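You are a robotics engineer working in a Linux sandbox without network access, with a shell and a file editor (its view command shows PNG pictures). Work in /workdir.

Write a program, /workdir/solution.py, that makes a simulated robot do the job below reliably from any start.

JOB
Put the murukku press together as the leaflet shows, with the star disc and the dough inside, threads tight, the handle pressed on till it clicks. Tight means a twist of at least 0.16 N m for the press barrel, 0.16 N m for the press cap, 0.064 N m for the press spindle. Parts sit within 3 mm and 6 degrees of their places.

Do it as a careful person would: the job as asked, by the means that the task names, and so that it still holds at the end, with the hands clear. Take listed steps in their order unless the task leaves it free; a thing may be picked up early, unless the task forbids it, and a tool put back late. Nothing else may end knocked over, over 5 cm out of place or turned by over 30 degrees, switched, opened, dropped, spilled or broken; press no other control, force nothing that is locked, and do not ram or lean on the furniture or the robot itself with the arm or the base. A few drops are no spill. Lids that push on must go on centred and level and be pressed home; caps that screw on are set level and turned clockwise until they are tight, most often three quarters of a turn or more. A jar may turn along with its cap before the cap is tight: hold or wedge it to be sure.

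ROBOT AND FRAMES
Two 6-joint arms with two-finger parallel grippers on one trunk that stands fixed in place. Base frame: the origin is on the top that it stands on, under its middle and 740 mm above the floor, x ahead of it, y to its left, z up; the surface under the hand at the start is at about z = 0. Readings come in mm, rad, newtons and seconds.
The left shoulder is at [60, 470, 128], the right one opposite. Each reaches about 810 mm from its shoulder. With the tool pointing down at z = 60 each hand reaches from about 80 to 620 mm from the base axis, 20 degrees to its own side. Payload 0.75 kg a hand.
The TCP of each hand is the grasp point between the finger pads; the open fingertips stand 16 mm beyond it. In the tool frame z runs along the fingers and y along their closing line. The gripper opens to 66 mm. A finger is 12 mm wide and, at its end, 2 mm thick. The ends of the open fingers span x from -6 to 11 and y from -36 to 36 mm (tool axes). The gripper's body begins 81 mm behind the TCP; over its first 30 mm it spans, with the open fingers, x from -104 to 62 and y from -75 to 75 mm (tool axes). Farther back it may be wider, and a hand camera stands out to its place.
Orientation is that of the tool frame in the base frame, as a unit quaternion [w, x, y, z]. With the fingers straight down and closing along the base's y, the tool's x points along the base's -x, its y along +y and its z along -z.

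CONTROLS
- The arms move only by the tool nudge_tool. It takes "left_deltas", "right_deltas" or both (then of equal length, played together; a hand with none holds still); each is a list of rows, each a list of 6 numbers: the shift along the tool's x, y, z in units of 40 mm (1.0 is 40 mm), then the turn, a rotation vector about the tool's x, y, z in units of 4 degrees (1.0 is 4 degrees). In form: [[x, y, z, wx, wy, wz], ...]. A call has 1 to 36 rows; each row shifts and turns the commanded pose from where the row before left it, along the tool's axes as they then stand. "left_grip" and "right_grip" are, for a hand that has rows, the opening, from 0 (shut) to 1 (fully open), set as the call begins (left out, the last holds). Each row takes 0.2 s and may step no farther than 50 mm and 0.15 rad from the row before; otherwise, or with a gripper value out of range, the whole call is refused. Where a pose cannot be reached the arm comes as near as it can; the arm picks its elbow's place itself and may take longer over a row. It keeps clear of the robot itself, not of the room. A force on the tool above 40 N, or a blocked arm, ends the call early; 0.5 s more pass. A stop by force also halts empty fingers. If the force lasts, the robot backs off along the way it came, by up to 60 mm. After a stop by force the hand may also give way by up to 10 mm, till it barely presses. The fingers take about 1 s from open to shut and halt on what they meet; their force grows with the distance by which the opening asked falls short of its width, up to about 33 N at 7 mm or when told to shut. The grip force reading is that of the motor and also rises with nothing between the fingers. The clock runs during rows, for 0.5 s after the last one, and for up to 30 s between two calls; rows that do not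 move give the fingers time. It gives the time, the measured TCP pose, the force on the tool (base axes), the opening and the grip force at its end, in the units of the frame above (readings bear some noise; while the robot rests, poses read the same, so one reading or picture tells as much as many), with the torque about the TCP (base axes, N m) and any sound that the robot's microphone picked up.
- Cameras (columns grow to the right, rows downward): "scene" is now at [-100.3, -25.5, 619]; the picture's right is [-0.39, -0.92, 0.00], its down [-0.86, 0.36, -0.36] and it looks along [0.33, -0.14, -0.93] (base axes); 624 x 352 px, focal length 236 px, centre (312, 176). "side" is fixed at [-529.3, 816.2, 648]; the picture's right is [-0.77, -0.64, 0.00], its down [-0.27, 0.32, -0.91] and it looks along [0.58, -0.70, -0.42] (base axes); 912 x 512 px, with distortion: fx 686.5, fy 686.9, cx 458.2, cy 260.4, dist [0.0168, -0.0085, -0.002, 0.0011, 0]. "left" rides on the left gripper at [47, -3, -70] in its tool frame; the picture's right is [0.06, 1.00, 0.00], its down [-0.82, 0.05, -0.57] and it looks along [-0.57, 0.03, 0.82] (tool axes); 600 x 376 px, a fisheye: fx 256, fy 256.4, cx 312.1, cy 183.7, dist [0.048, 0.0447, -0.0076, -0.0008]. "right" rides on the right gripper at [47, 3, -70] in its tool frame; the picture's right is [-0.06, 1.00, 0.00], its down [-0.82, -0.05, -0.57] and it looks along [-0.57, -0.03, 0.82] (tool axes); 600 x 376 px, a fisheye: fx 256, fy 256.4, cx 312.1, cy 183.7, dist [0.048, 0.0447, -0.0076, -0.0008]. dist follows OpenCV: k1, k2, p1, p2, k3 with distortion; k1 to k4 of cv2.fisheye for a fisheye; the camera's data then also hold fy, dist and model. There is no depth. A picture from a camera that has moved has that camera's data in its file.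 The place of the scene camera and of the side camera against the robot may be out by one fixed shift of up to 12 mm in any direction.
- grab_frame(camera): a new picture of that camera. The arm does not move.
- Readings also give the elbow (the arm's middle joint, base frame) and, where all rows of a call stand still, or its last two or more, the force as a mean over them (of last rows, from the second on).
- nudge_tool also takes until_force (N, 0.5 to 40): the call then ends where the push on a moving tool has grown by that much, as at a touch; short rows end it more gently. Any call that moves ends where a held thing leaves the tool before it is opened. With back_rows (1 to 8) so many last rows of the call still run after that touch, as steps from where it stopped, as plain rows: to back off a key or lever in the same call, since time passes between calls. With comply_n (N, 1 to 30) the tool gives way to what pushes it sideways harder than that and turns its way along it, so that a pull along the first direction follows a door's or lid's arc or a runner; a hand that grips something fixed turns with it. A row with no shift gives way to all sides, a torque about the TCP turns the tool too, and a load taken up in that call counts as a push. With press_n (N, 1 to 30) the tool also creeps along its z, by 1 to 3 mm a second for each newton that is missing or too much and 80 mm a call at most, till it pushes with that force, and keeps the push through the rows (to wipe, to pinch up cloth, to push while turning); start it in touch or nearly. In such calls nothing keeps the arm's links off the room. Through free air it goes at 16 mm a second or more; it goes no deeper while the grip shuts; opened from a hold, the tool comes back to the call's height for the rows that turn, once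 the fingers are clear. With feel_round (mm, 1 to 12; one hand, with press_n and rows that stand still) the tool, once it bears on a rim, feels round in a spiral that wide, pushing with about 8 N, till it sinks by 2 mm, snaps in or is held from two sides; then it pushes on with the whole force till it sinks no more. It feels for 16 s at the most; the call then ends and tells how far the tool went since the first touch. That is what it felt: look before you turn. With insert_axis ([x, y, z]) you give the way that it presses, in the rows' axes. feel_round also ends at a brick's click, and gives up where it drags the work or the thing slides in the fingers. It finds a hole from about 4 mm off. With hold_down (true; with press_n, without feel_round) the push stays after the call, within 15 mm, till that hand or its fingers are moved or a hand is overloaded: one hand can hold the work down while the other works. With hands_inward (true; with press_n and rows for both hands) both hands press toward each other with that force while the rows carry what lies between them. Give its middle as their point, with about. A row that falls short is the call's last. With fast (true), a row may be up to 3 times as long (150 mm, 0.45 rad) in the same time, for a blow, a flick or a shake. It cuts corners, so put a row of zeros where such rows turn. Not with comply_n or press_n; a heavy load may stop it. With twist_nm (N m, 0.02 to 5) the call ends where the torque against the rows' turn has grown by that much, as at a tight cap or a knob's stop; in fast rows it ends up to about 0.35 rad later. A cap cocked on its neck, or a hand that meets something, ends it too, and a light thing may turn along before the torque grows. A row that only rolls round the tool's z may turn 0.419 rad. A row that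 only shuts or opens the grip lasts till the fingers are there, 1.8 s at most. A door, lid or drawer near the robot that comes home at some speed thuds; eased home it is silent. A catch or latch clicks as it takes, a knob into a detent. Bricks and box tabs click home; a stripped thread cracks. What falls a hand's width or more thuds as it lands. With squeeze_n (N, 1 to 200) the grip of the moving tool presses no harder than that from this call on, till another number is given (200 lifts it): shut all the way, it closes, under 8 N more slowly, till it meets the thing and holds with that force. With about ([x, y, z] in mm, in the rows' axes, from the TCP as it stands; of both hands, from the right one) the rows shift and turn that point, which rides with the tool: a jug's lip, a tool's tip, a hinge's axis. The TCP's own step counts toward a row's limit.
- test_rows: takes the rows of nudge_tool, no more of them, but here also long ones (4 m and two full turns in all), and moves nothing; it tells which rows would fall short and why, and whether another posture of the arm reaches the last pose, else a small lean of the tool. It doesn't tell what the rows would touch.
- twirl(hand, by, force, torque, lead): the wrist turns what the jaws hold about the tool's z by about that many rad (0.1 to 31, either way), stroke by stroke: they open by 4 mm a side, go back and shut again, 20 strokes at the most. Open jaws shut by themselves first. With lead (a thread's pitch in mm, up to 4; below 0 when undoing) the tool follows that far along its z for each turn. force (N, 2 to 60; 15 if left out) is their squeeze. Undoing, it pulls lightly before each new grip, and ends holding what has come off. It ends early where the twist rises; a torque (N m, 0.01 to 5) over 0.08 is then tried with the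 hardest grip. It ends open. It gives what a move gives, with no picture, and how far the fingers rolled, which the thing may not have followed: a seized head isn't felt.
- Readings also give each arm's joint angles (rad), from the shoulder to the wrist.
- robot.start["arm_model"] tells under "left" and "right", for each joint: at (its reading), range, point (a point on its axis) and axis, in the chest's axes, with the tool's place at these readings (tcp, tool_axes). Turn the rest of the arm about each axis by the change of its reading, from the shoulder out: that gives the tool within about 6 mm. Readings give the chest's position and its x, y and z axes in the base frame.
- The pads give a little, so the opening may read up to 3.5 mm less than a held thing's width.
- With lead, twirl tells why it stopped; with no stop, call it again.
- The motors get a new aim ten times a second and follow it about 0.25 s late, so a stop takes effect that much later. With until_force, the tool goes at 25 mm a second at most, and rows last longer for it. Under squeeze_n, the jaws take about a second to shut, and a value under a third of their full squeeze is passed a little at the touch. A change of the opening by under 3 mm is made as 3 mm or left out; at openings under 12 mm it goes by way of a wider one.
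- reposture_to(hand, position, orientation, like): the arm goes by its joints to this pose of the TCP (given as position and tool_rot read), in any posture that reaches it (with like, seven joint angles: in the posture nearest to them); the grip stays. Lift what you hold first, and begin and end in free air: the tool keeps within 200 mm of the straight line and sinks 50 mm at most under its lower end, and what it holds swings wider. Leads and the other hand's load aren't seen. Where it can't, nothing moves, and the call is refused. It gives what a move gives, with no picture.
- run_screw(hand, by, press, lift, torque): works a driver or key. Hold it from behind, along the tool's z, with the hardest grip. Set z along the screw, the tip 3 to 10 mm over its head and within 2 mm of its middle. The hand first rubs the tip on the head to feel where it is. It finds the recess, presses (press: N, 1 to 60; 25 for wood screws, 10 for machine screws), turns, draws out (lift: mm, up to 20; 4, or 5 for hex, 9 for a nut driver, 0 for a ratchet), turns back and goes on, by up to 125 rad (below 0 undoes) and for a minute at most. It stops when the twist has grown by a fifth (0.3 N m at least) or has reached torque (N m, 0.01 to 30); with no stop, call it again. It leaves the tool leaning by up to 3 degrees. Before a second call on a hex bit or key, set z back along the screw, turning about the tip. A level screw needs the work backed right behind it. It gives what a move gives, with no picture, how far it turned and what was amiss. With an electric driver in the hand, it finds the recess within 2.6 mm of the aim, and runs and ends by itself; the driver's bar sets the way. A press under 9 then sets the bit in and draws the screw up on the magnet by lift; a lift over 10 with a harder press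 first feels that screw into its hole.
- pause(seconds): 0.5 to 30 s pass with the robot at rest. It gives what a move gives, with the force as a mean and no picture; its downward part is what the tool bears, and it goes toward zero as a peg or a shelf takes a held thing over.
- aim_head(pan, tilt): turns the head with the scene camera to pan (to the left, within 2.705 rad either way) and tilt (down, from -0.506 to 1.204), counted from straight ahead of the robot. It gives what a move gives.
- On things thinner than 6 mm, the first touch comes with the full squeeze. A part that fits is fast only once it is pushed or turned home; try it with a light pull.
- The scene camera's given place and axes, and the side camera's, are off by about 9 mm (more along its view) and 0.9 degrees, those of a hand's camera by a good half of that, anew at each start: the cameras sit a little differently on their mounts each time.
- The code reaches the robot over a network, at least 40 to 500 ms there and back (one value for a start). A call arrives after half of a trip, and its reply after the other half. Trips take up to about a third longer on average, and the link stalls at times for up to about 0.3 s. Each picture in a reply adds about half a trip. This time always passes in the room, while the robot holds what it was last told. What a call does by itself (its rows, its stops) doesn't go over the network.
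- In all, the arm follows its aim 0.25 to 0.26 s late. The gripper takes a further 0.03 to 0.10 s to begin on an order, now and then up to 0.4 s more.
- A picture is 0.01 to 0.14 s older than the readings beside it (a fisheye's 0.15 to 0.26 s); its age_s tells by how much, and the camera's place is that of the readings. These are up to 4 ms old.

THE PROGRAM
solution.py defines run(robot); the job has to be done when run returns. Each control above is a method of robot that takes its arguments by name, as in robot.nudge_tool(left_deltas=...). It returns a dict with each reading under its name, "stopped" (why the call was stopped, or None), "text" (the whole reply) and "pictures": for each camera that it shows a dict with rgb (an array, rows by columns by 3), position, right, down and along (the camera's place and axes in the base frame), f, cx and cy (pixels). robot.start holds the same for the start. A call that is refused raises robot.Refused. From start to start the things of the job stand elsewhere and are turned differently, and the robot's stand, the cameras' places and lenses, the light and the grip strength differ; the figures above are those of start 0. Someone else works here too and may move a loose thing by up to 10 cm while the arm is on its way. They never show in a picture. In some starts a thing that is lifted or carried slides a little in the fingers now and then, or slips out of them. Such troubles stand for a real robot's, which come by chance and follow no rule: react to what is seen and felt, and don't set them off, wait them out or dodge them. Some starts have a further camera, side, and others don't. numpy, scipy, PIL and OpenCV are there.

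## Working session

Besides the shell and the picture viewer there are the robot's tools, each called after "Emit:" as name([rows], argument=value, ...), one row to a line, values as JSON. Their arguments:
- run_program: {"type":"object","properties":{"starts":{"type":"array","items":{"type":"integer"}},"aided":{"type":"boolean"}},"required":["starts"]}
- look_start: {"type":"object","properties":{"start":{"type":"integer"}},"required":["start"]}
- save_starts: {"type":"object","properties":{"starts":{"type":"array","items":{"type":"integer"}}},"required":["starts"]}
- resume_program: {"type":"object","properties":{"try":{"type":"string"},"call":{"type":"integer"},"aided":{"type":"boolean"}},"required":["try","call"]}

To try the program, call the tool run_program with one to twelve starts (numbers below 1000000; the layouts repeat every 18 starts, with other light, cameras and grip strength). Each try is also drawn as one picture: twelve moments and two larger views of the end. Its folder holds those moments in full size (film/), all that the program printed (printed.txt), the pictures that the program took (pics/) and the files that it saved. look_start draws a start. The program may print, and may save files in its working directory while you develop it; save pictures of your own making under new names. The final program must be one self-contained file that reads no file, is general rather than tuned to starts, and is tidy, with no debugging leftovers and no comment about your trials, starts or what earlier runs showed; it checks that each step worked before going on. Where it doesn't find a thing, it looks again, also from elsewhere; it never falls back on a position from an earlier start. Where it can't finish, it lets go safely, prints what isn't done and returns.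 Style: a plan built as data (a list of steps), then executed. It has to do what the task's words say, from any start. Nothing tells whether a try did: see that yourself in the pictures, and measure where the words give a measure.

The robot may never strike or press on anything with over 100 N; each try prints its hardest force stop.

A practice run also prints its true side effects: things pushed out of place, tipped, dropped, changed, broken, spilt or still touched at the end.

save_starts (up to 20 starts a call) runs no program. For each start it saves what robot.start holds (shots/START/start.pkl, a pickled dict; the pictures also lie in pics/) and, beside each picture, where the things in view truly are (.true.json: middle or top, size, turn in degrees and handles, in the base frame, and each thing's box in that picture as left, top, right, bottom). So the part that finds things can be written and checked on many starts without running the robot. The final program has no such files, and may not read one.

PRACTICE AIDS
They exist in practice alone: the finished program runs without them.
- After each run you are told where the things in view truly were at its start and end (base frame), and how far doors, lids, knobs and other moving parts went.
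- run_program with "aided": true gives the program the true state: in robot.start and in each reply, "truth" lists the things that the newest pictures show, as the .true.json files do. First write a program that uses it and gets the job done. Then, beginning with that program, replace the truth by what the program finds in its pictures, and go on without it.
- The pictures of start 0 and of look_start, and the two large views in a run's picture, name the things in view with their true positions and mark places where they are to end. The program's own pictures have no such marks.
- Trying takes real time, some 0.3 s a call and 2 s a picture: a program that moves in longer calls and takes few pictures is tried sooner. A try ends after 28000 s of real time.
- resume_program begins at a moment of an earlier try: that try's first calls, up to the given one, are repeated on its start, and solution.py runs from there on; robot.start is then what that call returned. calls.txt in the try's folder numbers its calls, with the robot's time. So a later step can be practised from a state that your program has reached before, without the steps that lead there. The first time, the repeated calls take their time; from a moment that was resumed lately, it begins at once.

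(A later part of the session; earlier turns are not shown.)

```bash
cd /workdir && cat src/50_world.py
```

```text
class Links:
    """The chain of one arm, with estimated errors of its joint readings and of its base."""

    JOINTS = [0, 1, 3, 4, 5, 6]

    def __init__(self, belief, model, chest):
        self.belief = belief
        self.block = belief.add(np.r_[np.array([1.5, 0.9, 0.9, 3, 2.2, 2.4]) * DEG, 6, 6, 6])
        self.zero, self.limits, points, axes = (np.array(model[key])[self.JOINTS]
                                                for key in ("at", "range", "point", "axis"))
        self.points, self.axes = points + chest, unit(axes)
        self.tool = Pose(model["tcp"] + chest, Rotation.from_matrix(np.transpose(model["tool_axes"])).as_matrix())
        self.read = self.zero

    @property
    def offsets(self):
        return self.belief.x[self.block][:6]

    @property
    def shift(self):
        return self.belief.x[self.block][6:]

    def forward(self, angles):
        """The tool's pose, and a point on each joint's axis, and the axes, without any errors."""
        link, points, axes = Pose(), [], []
        for point, axis, angle in zip(self.points, self.axes, angles - self.zero):
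            points.append(link @ point)
            axes.append(link.R @ axis)
            turn = rot(axis * angle)
            link = link @ Pose(point - turn @ point, turn)
        return link @ self.tool, np.array(points), np.array(axes)

    def rates(self, angles):
        tool, points, axes = self.forward(angles)
        return tool, np.vstack([np.cross(axes, tool.p - points).T, axes.T])

    def inverse(self, pose, angles):
        """Joint angles for a pose, near to the given ones; None if it is out of reach."""
        weights = np.repeat([1, 200], 3)
        for _ in range(40):
            tool, J = self.rates(angles)
            J, miss = J * weights[:, None], tool.step_to(pose) * weights
            if norm(miss) < 0.003:
                return angles
            step = np.linalg.solve(J.T @ J + np.eye(6), J.T @ miss)
            angles = angles + step / max(1, abs(step).max() / 0.5)
        return None

    @property
    def pose(self):
        return self.forward(self.read + self.offsets)[0].shifted(self.shift)

    def jacobian(self):
        _, points, axes = self.forward(self.read + self.offsets)
        J = self.belief.jacobian()
        J[:, self.block] = np.c_[np.vstack([np.cross(points + self.shift, axes).T, axes.T]), np.eye(6, 3)]
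        return J

    def body(self, angles):
        """Base, upper arm and forearm as solids in the base frame."""
        points = self.forward(angles)[1] + self.shift
        solids = [Tube(0, 105, 0, 25, Pose(points[0] * (1, 1, 0))), Tube(0, 70, 0, 150, Pose(points[0] * (1, 1, 0)))]
        for a, b, radius in ((points[1], points[2], 40), (points[2], points[4], 40),
                             (0.4 * points[2] + 0.6 * points[4], points[4], 54)):
            turn = Rotation.align_vectors([b - a], [EZ])[0].as_matrix()
            solids.append(Tube(0, radius, -20, norm(b - a) + 20, Pose(a, turn)))
        return Shape(0, solids)


class Hand(Frame):
    """The tool's true frame. Its own correction is the play that differs from pose to pose."""

    PLAY = spread(0.9, tilt=0.25)

    def __init__(self, belief, side, start):
        self.side = side
        self.links = Links(belief, start["arm_model"][side], np.array(start["chest position"]))
        super().__init__(belief, Pose(), self.PLAY, self.links)
        self.held, self.held_width = None, 0.0
        self.take_readings(start)
        mount = self.links.forward(self.links.read)[0].inv() @ Picture(side, start["pictures"][side]).given
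        self.camera = Frame(belief, mount, spread(5, tilt=0.6), self)
        self.fingers = Thing(belief, "fingers", None)
        self.fingers.put(Pose(), spread(0.15), self)
        self.camera_checked = False

    @property
    def lost_hold(self):
        return self.held is not None and self.width < self.held_width - 5

    def hold(self, thing):
        thing.attach(self)
        thing.loosen(spread(1, 0.5, 0.7, 2 * bool(thing.shape.period)), about=thing.own.inv().p)
        self.held, self.held_width, thing.as_found, thing.fallen = thing, self.width, False, False
        if thing.name == "dough":
            thing.base = thing.base @ upright((0, 0, 0), wrap(thing.own.inv().yaw, np.pi))
            thing.shape = Squashed(thing.shape, self.width / 37.8)

    def release(self):
        thing, self.held = self.held, None
        thing.shape = SHAPES[thing.name]
        return thing

    def take_readings(self, reply):
        links = self.links
        w, x, y, z = reply[self.side + "_tool_rot"]
        read = Pose(reply[self.side + "_position"], Rotation.from_quat([x, y, z, w]).as_matrix())
        angles = np.array(reply[self.side + "_joint angles"])[links.JOINTS]
        # The position is given more finely than the joint angles.
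        tool, J = links.rates(angles)
        weights = np.repeat([1 / 0.08, 1 / 0.0008], 3)
        J, miss = J * weights[:, None], tool.step_to(read) * weights
        angles = angles + np.linalg.solve(J.T @ J + np.eye(6) / 0.0004 ** 2, J.T @ miss)
        keep = np.exp(-max(norm(angles - links.read) - 0.003, 0) / 0.6)
        self.fade(keep, self.PLAY * np.sqrt(1 - keep ** 2))
        links.read, self.width = angles, reply[self.side + "_width"]


class World:
    """Where everything is, as far as the pictures tell."""

    MATCH, DISCOVERY, SURE, FITTING = 0.8, 1.15, 1.35, 0.35
    SUPPORTS = "saucer", "disc holder", "spindle holder"
    STANDS_ON = {"disc": ("disc holder", 26, 100), "handle": ("spindle holder", 12, 50), "dough": (None, 5, 480)}

    def __init__(self, start):
        self.belief = Belief()
        self.hands = {side: Hand(self.belief, side, start) for side in SIDE}
        self.scene = Frame(self.belief, Picture("scene", start["pictures"]["scene"]).given, spread(12, tilt=0.9))
        self.things = {name: Thing(self.belief, name, shape) for name, shape in SHAPES.items()}
        self.table_colours = {}
        self.heard = ""

    def __getitem__(self, name):
        return self.things[name]

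    def known(self):
        return [thing for thing in self.things.values() if thing.base]

    def camera(self, picture):
        return self.scene if picture.camera == "scene" else self.hands[picture.camera].camera

    def blockers(self, picture, but=()):
        blockers = [(thing.shape, thing.pose) for thing in self.known() if thing not in but] + [(MAST, Pose())]
        for hand in self.hands.values():
            blockers.append((hand.links.body(hand.links.read + hand.links.offsets), Pose()))
            if hand.side != picture.camera:
                blockers.append((hand_shape(round(hand.width)), hand.pose))
        return blockers

    def group(self, thing):
        """A thing and all that has been put into it."""
        return [thing] + [other for other in self.known() if other.parent is thing]

    def standing(self, but=()):
        but = [*but, *(hand.held for hand in self.hands.values())]
        return [(MAST, Pose())] + [(thing.shape, thing.pose) for thing in self.known() if thing not in but]

    def ground(self, points):
        """Height of the table, or of the saucer or holder, under each of some points."""
        heights = np.zeros(len(points))
        for name, height in itertools.product(self.SUPPORTS, (5, 10, 26)):
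            support = self[name]
            if support.base:
                under = support.pose.local(points) * (1, 1, 0) + (height - 1) * EZ
                heights[support.shape.distance(under) < 0] = height
        return heights

    def obstacles(self, hand, but=()):
        """What a hand has to keep clear of."""
        other = self.hands["left" if hand.side == "right" else "right"]
        load = [(other.held.shape, other.held.pose)] if other.held and other.held not in but else []
        return self.standing(but) + load + [
            (hand_shape(round(other.width)), other.pose),
            (other.links.body(other.links.read + other.links.offsets), Pose()),
            (Shape(0, hand.links.body(hand.links.read).solids[:2]), Pose())]

    def develop(self, camera, data):
        """Make a Picture; a hand's own fingers first tell how its camera sits, then are left out."""
        picture = Picture(camera, data, self.table_colours.get(camera))
        self.table_colours[camera] = picture.table_colour
        hand = self.hands.get(camera)
        if hand:
            if not hand.camera_checked and hand.width > 64 and not hand.held:
                hand.fingers.shape = open_fingers(hand.width)
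                hand.camera_checked = bool(self.fit(picture, [hand.fingers], []))
            for outline in finger_outlines(hand.width + 2 * bool(hand.held)):
                picture.blank(hand.camera.own.local(outline))
        return picture

    def update(self, picture, sought=()):
        """Take in a picture, and follow up what has slid or been moved. Gives the things that it confirms."""
        hand = self.hands.get(picture.camera)
        if hand and hand.held:
            held = hand.held
            sigma = spread(2.5, 5, 3, 5 * bool(held.shape.period))
            self.allow_for(held, picture, lambda: held.loosen(sigma, about=held.own.inv().p))
        things = [thing for thing in self.known() if thing.shape.outlines and not thing.enclosed]
        loose = [thing for thing in things if thing.parent is self.belief]
        for thing in loose:
            if hand is None or any(member in sought for member in self.group(thing)):
                self.follow(thing, picture)
        seen = self.fit(picture, things, self.blockers(picture))
        for thing in loose:
            group = self.group(thing)
            thing.missed = not any(member in seen for member in group) and any(member.missed for member in group)
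        return seen

    def matches(self, thing, picture):
        """How well a picture shows a thing and its contents, as far as it should show them."""
        camera, blockers = self.camera(picture), self.blockers(picture)
        sights = [Sight(member, picture, camera, blockers) for member in self.group(thing) if not member.enclosed]
        pairs = [(sight, sight.thing.relative(camera)) for sight in sights if sight.telling]
        return [sight.search(J @ self.belief.P @ J.T)[1] for sight, J in pairs]

    def allow_for(self, thing, picture, loosen):
        """Loosen a thing if it shows clearly better a little off its place. Gives the better match."""
        near, tight = self.matches(thing, picture), self.belief.P.copy()
        if not near:
            return None
        loosen()
        far = self.matches(thing, picture)
        if np.mean(far) < np.mean(near) + 0.1:
            self.belief.P = tight
        return max(np.mean(near), np.mean(far))

    def follow(self, thing, picture):
        """Seek a thing round its place if it does not show well there."""
        match = self.allow_for(thing, picture, lambda: thing.unsettle(6, 8))
        if thing.missed if match is None else match < self.SURE:
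            self.seek_again(thing, picture, least=(match or 0) + 0.2)

    def fit(self, picture, things, blockers):
        """Correct the belief by the outlines of some things. Gives those that fit."""
        belief, camera = self.belief, self.camera(picture)
        prior = belief.x.copy(), belief.P.copy()
        sights = [Sight(thing, picture, camera, blockers) for thing in things]
        found = []
        for first in sorted(sights, key=lambda sight: -sight.coverage * len(sight.X)):
            thing = first.thing
            sight = Sight(thing, picture, camera, blockers) if first.telling else first
            if sight.telling:
                J = thing.relative(camera)
                step, match = sight.search(J @ belief.P @ J.T)
                if match > self.MATCH:
                    belief.update([sight.rough_evidence(step)])
                    found.append(thing)
                elif sight.coverage > 0.6:
                    thing.missed = True
        while True:
            sights = [Sight(thing, picture, camera, blockers) for thing in found]
            sights = [sight for sight in sights if len(sight.X) >= 10]
            for reach in (4, 3, 2, 2, 2):
                belief.update([sight.edge_evidence(reach) for sight in sights], prior)
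            found = [sight.thing for sight in sights if sight.fitting > self.FITTING]
            if len(found) == len(sights):
                break
        for thing in found:
            thing.missed = False
        return found

    def likely_poses(self, thing, shape, picture, spots):
        """The few poses, resting on some of the spots, whose colours match the picture best."""
        eye, leaflet = self.camera(picture).pose, self["leaflet"]
        spots = spots[picture.over_table(picture.project(eye.local(spots)))]
        if leaflet.base:
            # What shows against the leaflet may be one of its drawings.
            behind = 2 * (spots + shape.rest @ (shape.height / 2 * EZ)) - eye.p
            spots = spots[~leaflet.shape.cuts(leaflet.pose.local(behind), leaflet.pose.local(eye.p)[None])]
        if shape.period:
            yaws = np.arange(-90, 90 if shape.rest.tilt == 0 else 270, 7.5) * DEG
        else:
            yaws = [thing.pose.yaw if thing.base else 0.0]
        candidates = []
        for yaw in yaws:
            left, merit, turn = spots, np.zeros(len(spots)), upright((0, 0, 0), yaw) @ shape.rest
            for material, points in shape.patches if thing.as_found else shape.own:
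                pixels = picture.project(eye.local(left)[:, None] + (turn @ points[::1 + len(points) // 9]) @ eye.R)
                merit = merit + np.log(0.1 + picture.sample(picture.material(material), pixels).mean(1))
                keep = np.argsort(-merit)[:max(300, (merit > merit.max(initial=-9) - 0.9).sum())]
                left, merit = left[keep], merit[keep]
            candidates += [(m, turn.shifted(p)) for m, p in zip(merit[:150], left)]
        poses = []
        for _, pose in sorted(candidates, key=lambda candidate: -candidate[0]):
            if len(poses) < 6 and all(norm(pose.p - other.p) > 20 for other in poses):
                poses.append(pose)
        return poses

    def discover(self, thing, picture, centre, reach, height=None, least=0):
        """Seek a thing round a centre, at a given height or on whatever is there. Tells if it was found."""
        camera, group, standing = self.camera(picture), self.group(thing), SHAPES[thing.name]
        blockers = self.blockers(picture, but=group)
        pitch = 6 if norm(standing.patches[0][1]).max() > 80 else 3
        spots = lattice(*[np.arange(c - reach, c + reach, pitch) for c in centre[:2]], [height or 0])
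        spots = spots[norm(spots[:, :2] - centre[:2]) < reach]
        if height is None and thing.name not in self.SUPPORTS:
            spots[:, 2] = self.ground(spots)
        for other, at in () if height else blockers:
            spots = spots[other.distance(at.local(spots + 3 * EZ)) > -1]
        if thing.name == "spindle":
            candidates = [(standing, self["spindle holder"].pose @ SOCKET)]
        else:
            candidates = [(standing, pose) for pose in self.likely_poses(thing, standing, picture, spots)]
        if thing.fallen and thing.name in TOPPLED:
            lying = TOPPLED[thing.name]
            candidates += [(lying, pose) for pose in self.likely_poses(thing, lying, picture, spots)]
        best = max(least, self.DISCOVERY if standing.outlines else 0.5), None, None
        for shape, pose in candidates:
            contents = [(member.shape, pose @ member.own) for member in group[1:]]
            sight = Sight(thing, picture, camera, blockers + contents, shape, pose)
            if sight.coverage > 0.3 and sight.patches:
                sigma = spread(4, 4, 6) if thing.fallen else spread(5, 1, 0.3, 6 * bool(shape.period))
                step, match = sight.search(np.diag(sigma ** 2))
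                if match > best[0]:
                    found = pose @ Pose().moved(step)
                    best = match, shape, found if thing.fallen else upright((*found.p[:2], pose.p[2]), found.yaw)
        _, shape, pose = best
        if shape is None:
            return False
        if thing.base and shape.period == np.pi:
            pose = pose @ upright((0, 0, 0), np.pi * round((thing.pose.yaw - pose.yaw) / np.pi))
        play = (5, 5) if thing.fallen else (3, 0.2) if height is None and pose.p[2] > 0 else (0.3, 0.2)
        thing.shape = shape
        thing.put(pose, spread(40, *play, 10 * bool(shape.period)))
        thing.observe(camera, camera.pose.inv() @ pose, spread(4, 4, 6) if thing.fallen else spread(4, 50, 30, 3))
        return True

    def seek_again(self, thing, picture, reach=130, least=0):
        """Seek a thing round the place where it was last; a new place counts if its outlines fit there."""
        belief = self.belief
        state = thing.shape, thing.base, belief.x.copy(), belief.P.copy()
        if self.discover(thing, picture, thing.pose.p, reach, least=least):
            moved = thing.shape, thing.base, belief.x.copy(), belief.P.copy()
            shown = [member for member in self.group(thing) if not member.enclosed]
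            if self.fit(picture, shown, self.blockers(picture)):
                state = moved
                for member in shown:
                    member.missed = False
        thing.shape, thing.base, belief.x, belief.P = state

    def take_stock(self, picture):
        """Seek all things that have not been found yet."""
        for name in ("leaflet", "disc holder", "spindle holder", "ring", "cap", "piston", "barrel", "dough",
                     "saucer", "disc", "handle"):
            support, height, reach = self.STANDS_ON.get(name, (None, 0, 480))
            if self[name].base is None and (support is None or self[support].base):
                self.discover(self[name], picture, self[support].pose.p if support else (180, 0), reach, height)
        holder, handle, spindle = self["spindle holder"], self["handle"], self["spindle"]
        if spindle.base is None and handle.base:
            # The spindle is too thin to be found from afar; its socket lies opposite the handle.
            if holder.pose.local(handle.pose.p)[0] < 0:
                holder.base = holder.base @ upright((0, 0, 0), np.pi)
            spindle.put(SOCKET, spread(1.5, 0.5, 0.7, 0), holder)
```

```bash
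cd /workdir && cat src/60_arm.py
```

```text
# ---------------------------------------------------------------------------------------------
# Motion
# ---------------------------------------------------------------------------------------------

def row(a, b):
    """The nudge_tool row from one commanded pose to the next."""
    step = a.step_to(b)
    return [float(v) for v in np.r_[step[:3] @ a.R / 40, step[3:] @ a.R / (4 * DEG)]]


def eased(length, pace):
    """Shares of a way, row by row, that begin and end gently."""
    count = int(np.ceil(length / pace * np.pi / 2)) + 1
    return (1 - np.cos(np.pi * np.arange(1, count + 1) / count)) / 2


class Arm:
    """Moves one hand to true poses.

    A joint rests off its command by gravity and friction. That lag, after turning up and after
    turning down, is added to the command; what remains is corrected from the readings.
    """

    LAG = np.array([[-5.5, 3, 4, -2, -1.5, -3.5], [5.5, 0, 17, 2, 1.5, 3.5]]) / 1000
    LAG_PER_METRE = np.outer([10, 55], np.eye(6)[1]) / 1000
    STIFFNESS = np.array([43, 265, 227, 10, 37, 10]) * 1000
    LARGE = np.arange(6) < 3

    def __init__(self, robot, world, side):
        self.robot, self.world, self.side = robot, world, side
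        self.hand = world.hands[side]
        self.links = self.hand.links
        self.clockwise = np.sign(self.links.axes[5] @ self.links.tool.R[:, 2])
        self.reply = robot.start
        self.lose_step()

    def lag(self, angles):
        points = self.links.forward(angles)[1]
        return self.LAG + self.LAG_PER_METRE * norm((points[4] - points[1])[:2]) / 1000

    def lose_step(self):
        """The command has been set to the measured pose; the next free moves show it more exactly."""
        self.command = self.links.read - np.clip(0, *self.lag(self.links.read))

    def take_in(self, reply):
        self.reply = reply
        self.world.heard += reply["text"].partition("heard:")[2]
        for hand in self.world.hands.values():
            hand.take_readings(reply)

    def send(self, commands, **options):
        """Play joint commands as rows; tells why they were stopped, if so."""
        poses = [self.links.forward(command)[0] for command in [self.command, *commands]]
        rows, stopped = [row(a, b) for a, b in zip(poses, poses[1:])], None
        while rows and not stopped:
            self.take_in(self.robot.nudge_tool(**{self.side + "_deltas": rows[:36]}, **options))
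            rows, stopped = rows[36:], self.reply["stopped"]
            self.command = commands[len(commands) - len(rows) - 1]
            if stopped:
                self.lose_step()
            elif "out of reach" in self.reply["text"]:
                self.regain_step()
                raise Failed(f"the {self.side} arm fell short")
        if "left the tool" in (stopped or ""):
            self.hand.held_width = np.inf
        if self.hand.lost_hold:
            raise Failed(f"the {self.hand.held.name} slipped out of the {self.side} hand")
        return stopped

    def regain_step(self):
        """Command the arm to where it is."""
        position, orientation, angles = (self.reply[f"{self.side}_{key}"] for key in ("position", "tool_rot", "joint angles"))
        command = self.links.read
        self.take_in(self.robot.reposture_to(hand=self.side, position=position, orientation=orientation, like=angles))
        self.command = command

    def angles_for(self, pose, near=None):
        """The joint readings at which the tool truly has this pose, or None."""
        links = self.links
        near = links.read if near is None else near
        angles = links.inverse((pose @ self.hand.own.inv()).shifted(-links.shift), near + links.offsets)
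        if angles is None:
            return None
        angles = angles - links.offsets
        inside = (angles > links.limits[:, 0] + 0.05) & (angles < links.limits[:, 1] - 0.05)
        return angles if inside.all() and angles[2] > 0.28 else None

    def posture_for(self, pose):
        """As angles_for, but starting afresh from the plain elbow-up posture."""
        dx, dy = (pose.p - 200 * pose.R[:, 2] - self.links.points[0])[:2]
        waist = np.arctan2(dy, dx) * self.links.axes[0, 2]
        guess = np.array([waist, 0.1, 1.5, 0, 1.5, 0])
        guess[5] = (self.links.forward(guess)[0].step_to(pose)[3:] @ self.links.forward(guess)[2][5])
        return self.angles_for(pose, guess)

    def posture_over(self, point, roll=0.0):
        """Joint readings for the fingers straight down at a point, with a given roll of the wrist."""
        dx, dy = (point - self.links.points[0])[:2]
        angles = self.posture_for(hand_at(point, np.arctan2(dy, dx)))
        return None if angles is None else np.r_[angles[:5], roll]

    def pose_at(self, angles):
        return self.links.forward(angles + self.links.offsets)[0].shifted(self.links.shift) @ self.hand.own

    def drive(self, path, free=True):
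        """Go through a list of joint readings. Unless free, something may hold the tool back."""
        links, commands = self.links, [self.command]
        start = turned_at = links.read
        way = np.zeros(6)
        for angles in path:
            turning = abs(angles - turned_at) > 0.0008
            way[turning] = np.sign(angles - turned_at)[turning]
            turned_at = np.where(turning, angles, turned_at)
            up, down = self.lag(angles)
            commands.append(np.where(way > 0, angles - up, np.where(way < 0, angles - down, commands[-1])))
        if free:
            # Left at the verge of sliding, the large joints would creep on.
            commands += [commands[-1]] * 2 + [np.where(self.LARGE, angles - (up + down) / 2, commands[-1])]
        stopped = self.send(commands[1:])
        if stopped or (free and norm(np.array(self.reply[self.side + "_force"])) > 12):
            raise Failed(f"the {self.side} hand met something")
        if free:
            miss = links.read - path[-1]
            trust = np.where((abs(links.read - start) > 0.03) | (abs(miss) > 0.012), 0.85, 0.6)
            self.command = self.command + miss * trust * (way != 0)

    def press(self, force, rows=3):
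        """Bear down where the tool is, with no push to any side."""
        angles = self.links.read
        (up, down), J = self.lag(angles), self.links.rates(angles)[1]
        wrench = np.r_[self.reply[self.side + "_force"], 1000 * np.array(self.reply[self.side + "_torque"])]
        goal = angles - (up + down) / 2
        goal[1:3] = (self.command + wrench @ J / self.STIFFNESS)[1:3]
        goal[1] += (force > 0 and wrench[2] < 2) * (down - up)[1] / 2
        goal -= force * J[2] / self.STIFFNESS
        rows = max(rows, int(norm(goal - self.command) / 0.03))
        self.send([*np.linspace(self.command, goal, rows + 1)[1:], goal, goal])

    def turn(self, angle, pace, sink=0.0, **options):
        """Roll the tool clockwise and lower it by sink on the way."""
        change = np.zeros(6)
        change[1], change[5] = -sink / self.links.rates(self.links.read)[1][2, 1], self.clockwise * angle
        count = int(np.ceil(abs(angle) / pace))
        return self.send(np.linspace(self.command, self.command + change, count + 1)[1:], **options)

    def slide(self, goal, pace=12, free=True):
        """Go straight to a pose."""
        start = self.hand.pose
        step, path = start.step_to(goal), [self.links.read]
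        for share in eased(max(norm(step[:3]), norm(step[3:]) * pace / 0.11), pace):
            path.append(self.angles_for(start.moved(step * share), path[-1]))
            if path[-1] is None:
                raise Failed(f"the {self.side} arm cannot reach {goal.p.round()}")
        self.drive(path[1:], free)

    def settle(self, goal, within=1.0, tip=(0, 0, 0), height=1.5):
        """Bring the tool, or a point that rides with it, to a pose closely. Gives the miss."""
        for attempt in range(9):
            pose = self.hand.pose
            step, lever = pose.step_to(goal), pose.R @ tip
            miss = step[:3] + np.cross(step[3:], lever)
            slack = 1 + attempt / 4
            coarse = (abs(miss[2]) > height * slack or norm(miss[:2]) > 3.5 * slack
                      or norm(step[3:5]) > 1.2 * DEG * slack)
            turned = abs(step[5]) > 1.2 * DEG
            if attempt == 8 or not (coarse or turned or norm(miss[:2]) > within):
                return miss
            # The large joints stick, so the wrist takes over what is too fine for them.
            J = self.links.rates(self.links.read + self.links.offsets)[1]
            J[:3] += np.cross(J[3:].T, lever).T
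            weights = np.array([1, 1, 0.7, 40, 40, 20])
            J, wanted = J * weights[:, None], np.r_[miss, step[3:]] * weights
            turn = np.linalg.solve(J.T @ J + np.eye(6), J.T @ wanted)
            used = abs(turn) > np.array([3, 3, 3, 0, 0, 12]) / 1000
            used &= coarse | ~self.LARGE
            turn[:] = 0
            turn[used] = np.linalg.solve(J[:, used].T @ J[:, used] + np.eye(used.sum()), J[:, used].T @ wanted)
            self.drive([self.links.read + turn * share for share in eased(norm(miss), 6)])

    def reach(self, goal, within=1.0, pace=12, **tolerances):
        self.slide(goal, pace)
        return self.settle(goal, within, **tolerances)

    def grip(self, width, squeeze=200):
        self.send([self.command], **{self.side + "_grip": min(width / 66, 1.0), "squeeze_n": squeeze})
        self.send([self.command] * 2)
        return self.hand.width

    def gaps(self, angles, obstacles, width=None):
        """Distances of hand, forearm and load from the table and from each obstacle."""
        hand, pose = self.hand, self.pose_at(angles)
        points = pose @ hand_shape(round(hand.width if width is None else width)).surface
        joints = self.links.forward(angles + self.links.offsets)[1] + self.links.shift
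        forearm = np.linspace(joints[2], joints[4], 10)[:, None] + 35 * np.vstack([np.eye(3), -np.eye(3)])
        points = np.vstack([points, *forearm])
        if hand.held:
            points = np.vstack([points, pose @ hand.held.own @ hand.held.shape.surface])
        return np.array([points[:, 2].min()] + [shape.gap(at.local(points)) for shape, at in obstacles])

    def choose(self, options, but=(), width=None, roll=None, penalty=lambda key: 0):
        """Of some options, each a list of tool poses, the key of that with most room and least roll."""
        obstacles, best, chosen = self.world.obstacles(self.hand, but), np.inf, None
        for key in sorted(options, key=penalty):
            if penalty(key) > best:
                break
            postures = [self.posture_for(pose) for pose in options[key]]
            if all(angles is not None for angles in postures):
                gaps = np.min([self.gaps(angles, obstacles, width) for angles in postures], axis=0)
                rolled = postures[0][5]
                cost = penalty(key) + (np.maximum(25 - gaps, 0) ** 2).sum() / 12 + 3 * abs(postures[0][3]) + (
                    2 * abs(rolled) + abs(rolled - self.links.read[5]) if roll is None else 3 * abs(rolled - roll))
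                if gaps[0] > -2 and gaps[1:].min() > 0.5 and cost < best:
                    best, chosen = cost, key
        if chosen is None:
            raise Failed(f"no room for the {self.side} hand")
        return chosen

    def has_room(self, pose, room):
        angles = self.posture_for(pose)
        return angles is not None and self.gaps(angles, self.world.obstacles(self.hand)).min() > room

    def between(self, a, b):
        """Joint readings row by row from a to b."""
        poses = [self.links.forward(a + (b - a) * share)[0] for share in np.linspace(0, 1, 5)]
        steps = np.array([p.step_to(q) for p, q in zip(poses, poses[1:])])
        length = 4 * max(norm(steps[:, :3]).max() / 32, norm(steps[:, 3:]).max() / 0.125)
        return [a + (b - a) * share for share in eased(length, 1)]

    def travel(self, goal, margin=15):
        """Go to a pose, or to joint readings, by the shortest route that keeps clear of everything."""
        goal = self.posture_for(goal) if isinstance(goal, Pose) else goal
        if goal is None:
            raise Failed(f"the {self.side} arm does not reach so far")
        obstacles, start = self.world.obstacles(self.hand), self.links.read

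        def over(angles, rise):
            return angles if rise == 0 else self.angles_for(self.pose_at(angles).raised(rise), angles)

        nodes = {(end, rise): over(angles, rise) for end, angles in (("start", start), ("goal", goal))
                 for rise in (0, 25, 55, 90, 130, 180)}
        for x, y, z in itertools.product((130, 220), (130, 270), (170, 260)):
            nodes["via", x, y, z] = self.posture_over(np.array([x, SIDE[self.side] * y, z]), (start[5] + goal[5]) / 2)
        places = {key: self.pose_at(angles).p for key, angles in nodes.items() if angles is not None}
        ups, downs, vias = ([key for key in places if key[0] == kind] for kind in ("start", "goal", "via"))
        routes = [list(dict.fromkeys([("start", 0), up, *via, down, ("goal", 0)]))
                  for up in ups for down in downs for via in [()] + [(v,) for v in vias]]
        routes.sort(key=lambda route: sum(norm(places[a] - places[b]) + 30 for a, b in zip(route, route[1:])))
        ends = {key: self.gaps(nodes[key], obstacles).min() for key in (("start", 0), ("goal", 0))}

        @functools.lru_cache(maxsize=None)
        def lack(a, b):
            """How much a leg comes nearer than it should; close to a tight end less is asked."""
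            worst = 0.0
            for angles in self.between(nodes[a], nodes[b])[::-1]:
                place = self.pose_at(angles).p
                asked = min([margin] + [gap - 2 + 0.2 * norm(place - places[key]) for key, gap in ends.items()])
                worst = max(worst, asked - self.gaps(angles, obstacles).min())
                if worst > 0.6 * margin:
                    break
            return worst

        for allowed in (0, 0.3 * margin, 0.6 * margin):
            for route in routes:
                legs = list(zip(route, route[1:]))
                if all(lack(a, b) <= allowed for a, b in legs):
                    return self.drive([angles for a, b in legs for angles in self.between(nodes[a], nodes[b])])
        raise Failed(f"no clear way for the {self.side} hand to {places['goal', 0].round()}")
```

```bash
cd /workdir && sed -n 1,360p src/70_job.py
```

```text
# ---------------------------------------------------------------------------------------------
# Skills
# ---------------------------------------------------------------------------------------------

class Part(typing.NamedTuple):
    """How a part is handled. Heights in the press are those of its underside over the table."""

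    side: str           # the hand that fetches it, if it can
    grasp: float        # height of the TCP over its underside
    width: float
    squeeze: float
    lift: float         # straight up, to get it off where it stands
    support: str        # what it goes into or onto
    entry: float        # height at which it meets the support
    inside: float       # height below which it has surely gone in
    rest: float         # height at which it is let go, or begins to turn
    home: float         # height at the end
    turns: float = 0    # of its thread, till it is tight
    twist: float = 0    # N m that it is tightened with


PARTS = {
    "ring": Part("right", 19, 60, 200, 15, "", 0, 0, 0, 0),
    "disc": Part("left", 10, 49, 15, 18, "ring", 23, 23, 23, 4),
    "barrel": Part("left", 95, 50, 200, 15, "ring", 15, 13, 11, 7, 2, 0.25),
    "dough": Part("left", 72, 36, 4, 20, "barrel", 112, 108, 59, 7),
    "piston": Part("right", 36, 14, 25, 15, "barrel", 112, 108, 81, 77),
    "cap": Part("right", 18, 58, 200, 15, "barrel", 112, 109, 106, 102, 2, 0.25),
    "spindle": Part("right", 86, 22, 200, 40, "cap", 128, 123.3, 121, 109, 3, 0.11),
    "handle": Part("right", 24, 17, 200, 28, "spindle", 210, 205, 199, 197),
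}
# A part on its side is taken at this height on its axis, with the fingers at one of these angles to it.
TOPPLED_GRASPS = {"dough": (56, (45, 60)), "spindle": (80, (45, 60)), "handle": (6, (72, 90))}
YAWS = np.arange(-180, 180, 15) * DEG
WOUND = 2.9     # the wrist rolls this far to either side
CARRIED = 60    # lifted so far, a part clears all the low things on the table
BACK = Pose((-25, 0, 0))    # from there the hand's camera sees past what the fingers hold
PAD = Pose((3.8, 0, 0))     # the middle of the fingers' width


def headings(thing):
    return (0, np.pi) if SHAPES[thing.name].period else YAWS


def square(grasp):
    """Whether a tool pose in a part's axes points straight along the part."""
    return grasp.tilt > 165 * DEG


def withdrawn(pose, distance):
    return (pose @ Pose((0, 0, -distance))).raised(0.3 * distance)


def wedges():
    """Poses of the shut left fingers 1.5 mm before a wing, in the ring's axes, and their gaps to SWEEP."""
    fingers, face = Shape(0, hand_shape(0).solids[:6]), lattice(np.linspace(36, 62, 8), [-4], [2, 8, 14, 20])
    for yaw, lean, roll in itertools.product((135, 150, 165, 180, 195), (44, 48), (-90, 90)):
        R = hand_at((0, 0, 0), yaw * DEG, lean * DEG).R @ rot(roll * DEG * EZ)
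        pose = Pose((50, -4, 8) - R @ (3, 0, 16), R)
        while fingers.distance(pose.local(face)).min() < 1.5:
            pose = pose.shifted(-0.5 * EY)
        gap = SWEEP.gap(pose.raised(-107) @ hand_shape(0).surface)
        if gap > 4:
            yield pose, gap
            yield upright((0, 0, 0), np.pi) @ pose, gap


# The room that a hand needs to roll all the way round, with z up from its TCP.
SWEEP = Shape(0, [Tube(0, norm(np.maximum(abs(box.low), abs(box.high))[:2]), -box.high[2], -box.low[2])
                  for box in hand_shape(62).solids])
WEDGES = list(wedges())


class Job:
    """The skills that the plan calls on. Each can be called again after it has failed."""

    def __init__(self, robot):
        self.robot, self.world = robot, World(robot.start)
        self.arms = {side: Arm(robot, self.world, side) for side in SIDE}
        self.left, self.right, self.ring = self.arms["left"], self.arms["right"], self.world["ring"]
        self.wedged = None      # the left tool's pose in the ring's axes, while it holds the ring
        self.turned = {}        # how far each part that sits on its thread has been turned
        self.origins = {}       # where each part was taken from
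        self.picture = None     # the newest one

    @property
    def press(self):
        return self.world.group(self.ring)

    def in_press(self, thing):
        return self.ring.pose.inv() @ thing.pose

    # Looking

    def look(self, camera, *sought, data=None):
        """Take a picture into the belief; gives the things that it confirms."""
        self.picture = self.world.develop(camera, data or self.robot.grab_frame(camera=camera)["pictures"][camera])
        self.world.take_stock(self.picture)
        return self.world.update(self.picture, sought)

    def watch(self, arm, thing):
        """Look with a hand's camera; the thing has to be about where it was thought to be."""
        before, thing.missed = thing.pose.p, False
        seen = self.look(arm.side, thing)
        if thing.missed or norm(thing.pose.p - before) > 20:
            raise Failed(f"the {thing.name} is not where it was")
        return thing in seen

    def survey(self):
        """Find the things, and learn the arms' errors from a few views of them."""
        self.look("scene", data=self.robot.start["pictures"]["scene"])
        for arm in self.arms.values():
            self.park(arm)
            self.look(arm.side)
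        self.look("scene")
        for arm in (self.right, self.left):
            self.make_way(arm)
            self.go_near(arm, [(170, 130, 190)], (100, 120, 140))
            self.look(arm.side)

    def find(self, thing):
        """Look for a thing, from more and more places, until it is seen."""
        sides = sorted(SIDE, key=lambda side: side != PARTS[thing.name].side)
        views = [("scene", None, None)]
        if thing.base:
            x, y, _ = thing.pose.p
            views += [(side, (x, SIDE[side] * y, 160), yaws) for side in sides
                      for yaws in ((30, 60, 90), (-150, -120, -90))]
        views += [(side, place, (100, 130, 160)) for side in sides
                  for place in ((170, 130, 190), (90, 230, 230), (250, 280, 230), (150, 20, 230))]
        views.insert(3, ("scene", "parked", None))
        for camera, place, yaws in views:
            if thing.base and not thing.missed:
                return
            with contextlib.suppress(Failed):
                if place == "parked":
                    for arm in self.arms.values():
                        self.park(arm)
                elif place:
                    self.make_way(self.arms[camera])
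                    self.go_near(self.arms[camera], [place], yaws, 0)
                self.look(camera, thing)
                if thing.missed and place and thing.parent is self.world.belief:
                    self.world.seek_again(thing, self.picture, 400)
        if thing.base is None or thing.missed:
            raise Failed(f"the {thing.name} is nowhere to be seen")

    # Getting about

    def go_near(self, arm, places, yaws, within=25):
        """Go to one of some places, which are given for the left hand and mirrored for the right one."""
        sign = SIDE[arm.side]
        poses = [hand_at((x, sign * y, z), -sign * yaw * DEG) for x, y, z in places for yaw in yaws]
        if min(norm(pose.p - arm.hand.pose.p) for pose in poses) > within:
            arm.travel(arm.choose({pose: [pose] for pose in poses}))

    def park(self, arm):
        if arm is self.left:
            self.unwedge()
        self.go_near(arm, [(150, 270, 230), (200, 330, 230)], (70, 100))

    def make_way(self, arm):
        """Free an arm for other work; the other one parks, unless it holds the ring."""
        if arm is self.left:
            self.unwedge()
            self.park(self.right)
        elif not self.wedged:
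            self.park(self.left)

    def back_off(self, arm):
        """Rise until the hand and its load are in free air."""
        for _ in range(5):
            if arm.gaps(arm.links.read, self.world.obstacles(arm.hand)).min() > 15:
                break
            arm.slide(arm.hand.pose.raised(20), free=False)

    # Fetching and putting down

    def grasps(self, thing):
        """The tool poses, in a part's axes, that it can be taken with."""
        if thing.shape.rest.tilt == 0:
            return [hand_at(PARTS[thing.name].grasp * EZ, yaw, pitch * DEG)
                    for yaw in headings(thing) for pitch in (0, 25, -25)]
        height, angles = TOPPLED_GRASPS[thing.name]
        down = np.arctan2(*-thing.shape.rest.R[2, 1::-1])
        return [hand_at(height * EZ, down + turn, sign * angle * DEG) @ PAD.inv()
                for angle in angles for turn, sign in ((0, 1), (np.pi, -1))]

    def over_ground(self, pose, opening):
        """How far a tool has to draw back for its fingertips to clear the ground."""
        tips = pose @ lattice([-5, 11], np.outer([1, -1], [opening / 2 - 8, opening / 2, opening / 2 + 6]).ravel(), [16])
        return max((self.world.ground(tips) + 1 - tips[:, 2]).max() / max(-pose.R[2, 2], 0.1), 0)

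    def choose_grasp(self, thing, opening):
        """The arm that can best take a part, and a function for its pose at any distance from the grasp."""
        def goal(grasp, distance):
            pose = levelled(thing.pose @ grasp)
            return pose @ Pose((0, 0, -distance - self.over_ground(pose, opening)))

        def penalty(grasp):
            pose = thing.pose @ grasp
            return 25 * (not square(grasp)) + 150 * abs(pose.R[2, 1]) + 2 * self.over_ground(pose, opening)

        part, most = PARTS[thing.name], 8 if thing.name == "disc" else 15
        options = {grasp: [goal(grasp, 0), goal(grasp, 45), goal(grasp, 0).raised(part.lift + 15)]
                   for grasp in self.grasps(thing) if self.over_ground(levelled(thing.pose @ grasp), opening) < most}
        for arm in sorted(self.arms.values(), key=lambda arm: arm.side != part.side):
            if any(arm.posture_for(poses[2]) is not None for poses in options.values()):
                self.make_way(arm)
                with contextlib.suppress(Failed):
                    return arm, functools.partial(goal, arm.choose(options, [thing], opening, penalty=penalty))
        raise Failed(f"neither hand can get at the {thing.name}")

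    def fetch(self, thing):
        """Take a part up, unless it is held already. Gives the arm that holds it."""
        for arm in self.arms.values():
            if arm.hand.held is thing:
                return arm
        self.look("scene")
        self.find(thing)
        part, opening = PARTS[thing.name], min(PARTS[thing.name].width + 26, 66)
        arm, goal = self.choose_grasp(thing, opening)
        arm.grip(opening)
        if goal(0).p[2] < 80 and arm.has_room(goal(150 - goal(0).p[2]), 15):
            arm.travel(goal(150 - goal(0).p[2]))
            self.watch(arm, thing)
        arm.travel(goal(45))
        thing.unsettle(4, 3)
        seen = self.watch(arm, thing)
        arm.reach(goal(22), 1.5, height=3)
        thing.unsettle(1)
        if not (self.watch(arm, thing) or seen):
            thing.missed = True
            raise Failed(f"the {thing.name} cannot be made out")
        flat = thing.name == "disc" and thing.pose.p[2] < self.world.ground(circle(30, 0) + thing.pose.p).max() + 6
        arm.reach(goal(3 * flat), pace=8)
        thing.unsettle(1)
        self.watch(arm, thing)
        arm.settle(goal(3 * flat))
        if flat:
            arm.slide(goal(-2), 3, free=False)
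            arm.press(1)
        self.origins[thing] = thing.pose
        self.take_hold(arm, thing, opening)
        clear = arm.hand.pose.raised(CARRIED)
        arm.slide(clear if arm.has_room(clear, 12) else arm.hand.pose.raised(part.lift), 10)
        self.look(arm.side)
        return arm

    def take_hold(self, arm, thing, opening=66):
        part = PARTS[thing.name]
        if abs(arm.grip(0, part.squeeze) - part.width + 1) > 4:
            arm.grip(opening)
            raise Failed(f"the fingers missed the {thing.name}")
        arm.hand.hold(thing)

    def let_go(self, arm, opening=None):
        thing = arm.hand.release()
        arm.grip(opening or PARTS[thing.name].width + 8)
        return thing

    def put_down(self, arm, place):
        """Stand what the hand holds at a place outside the press."""
        thing = arm.hand.held
        lift = PARTS[thing.name].lift

        def goal(rise, yaw):
            return upright(place.p + rise * EZ, place.yaw + yaw) @ thing.own.inv()

        under = [other for other in self.world.known() if other.shape.distance(other.pose.local(place.p[None])) < 17]
        yaw = arm.choose({yaw: [goal(0, yaw), goal(lift, yaw)] for yaw in headings(thing)}, under)
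        arm.travel(goal(lift, yaw))
        self.look(arm.side)
        arm.reach(goal(lift - 8, yaw), tip=thing.own.p)
        arm.slide(goal(0, yaw), 4, free=False)
        arm.press(2)
        arm.press(0)
        pose = thing.pose
        self.let_go(arm)
        thing.put(upright((*pose.p[:2], place.p[2]), pose.yaw), spread(5, 0.3, 0.2, 4 * bool(thing.shape.period)))
        thing.as_found = True
        arm.slide(arm.hand.pose.raised(30), 8)
        self.watch(arm, thing)

    # Finding room for the work

    def suits(self, place, room):
        """Whether both hands can do their work on a press at a place, with some room to spare."""
        for arm, height in ((self.left, 206), (self.right, 256)):
            beyond = place.p + 1.6 * room * unit((place.p - arm.links.points[0]) * (1, 1, 0))
            if arm.posture_over(beyond + height * EZ) is None:
                return False
        around = self.world.standing(self.press + [self.world["barrel"]])
        swept = np.vstack([place.raised(height) @ SWEEP.surface for height in (103, 225)])
        return (all(shape.gap(at.local(swept)) > room for shape, at in around)
                and self.wedge_pose(place, room) is not None)

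    def make_room(self):
        """Leave the ring where it is if it can be worked on there, else move it no more than needed."""
        ring = self.ring
        self.find(ring)
        if ring.parent is self.world.belief and self.suits(ring.pose, 9):
            return
        now, around = ring.pose, self.world.standing([ring])
        needs = np.vstack([ring.shape.surface, circle(45, 5), circle(55, 40)])
        hands = [hand_at(PARTS["ring"].grasp * EZ, yaw) @ hand_shape(66).surface for yaw in (0, np.pi)]
        steps = sorted(lattice(*[np.arange(-150, 151, 10)] * 2, [0, -15, 15, -30, 30]), key=norm)
        for room, (dx, dy, turn) in itertools.product((15, 8), steps):
            place = upright((now.p[0] + dx, now.p[1] + dy, 0), now.yaw + turn * DEG)
            if all(all(shape.gap(at.local(place @ points)) > 10 for shape, at in around)
                   for points in (needs, *hands)) and self.suits(place, room):
                return self.put_down(self.fetch(ring), place)
        raise Failed("no place for the ring that both hands reach")

    # Putting parts into the press

    def bring(self, arm, thing):
        """Hold a part just over its place. Gives the tool's pose for any height of the part."""
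        part, ring = PARTS[thing.name], self.ring
        support, long = self.world[part.support], thing.name == "handle"
        self.look("scene")
        self.find(ring)

        def goal(height, yaw):
            return upright((*support.top[:2], ring.pose.p[2] + height), yaw + ring.pose.yaw * long) @ thing.own.inv()

        def lookout(yaw):
            pose = goal(part.entry + 22, yaw)
            return pose @ BACK @ Pose((0, 28 * long, 0)) if square(thing.own) else pose

        yaw = arm.choose({yaw: [goal(part.rest, yaw), lookout(yaw), goal(part.entry + 14, yaw)] for yaw in YAWS},
                         self.press, penalty=lambda yaw: 100 * (long and abs(wrap(yaw, np.pi)) > DEG),
                         roll=-WOUND * arm.clockwise if part.turns and self.can_turn(arm) else None)
        arm.travel(lookout(yaw))
        ring.unsettle(2, 2)
        seen = self.watch(arm, support)
        arm.reach(goal(part.entry + 12, yaw), 1.3, tip=thing.own.p, height=2.5)
        if support not in self.look(arm.side) and not seen:
            raise Failed(f"the {support.name} cannot be made out")
        arm.reach(goal(part.entry + 3, yaw), pace=5, tip=thing.own.p)
        self.look(arm.side)
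        arm.settle(goal(part.entry + 3, yaw), tip=thing.own.p)
        return lambda height: goal(height, yaw)

    def can_turn(self, arm):
        """Whether an arm can turn what it holds by rolling its wrist."""
        return arm is self.right and arm.hand.held.own.tilt > 172 * DEG

    def expect_in_press(self, thing, height, play):
        yaw = self.in_press(thing).yaw
        thing.put(upright(height * EZ, yaw), spread(play, play, play, 2 * bool(thing.shape.period)), self.ring)
        self.ring.unsettle(3.5, 6)

    def check_depth(self, arm, thing):
        self.ring.unsettle(1.5, 1)
        self.look(arm.side)
        if self.in_press(thing).p[2] > PARTS[thing.name].inside or thing.pose.tilt > 4 * DEG:
            raise Failed(f"the {thing.name} did not go in")

    def views_into_press(self, thing):
```

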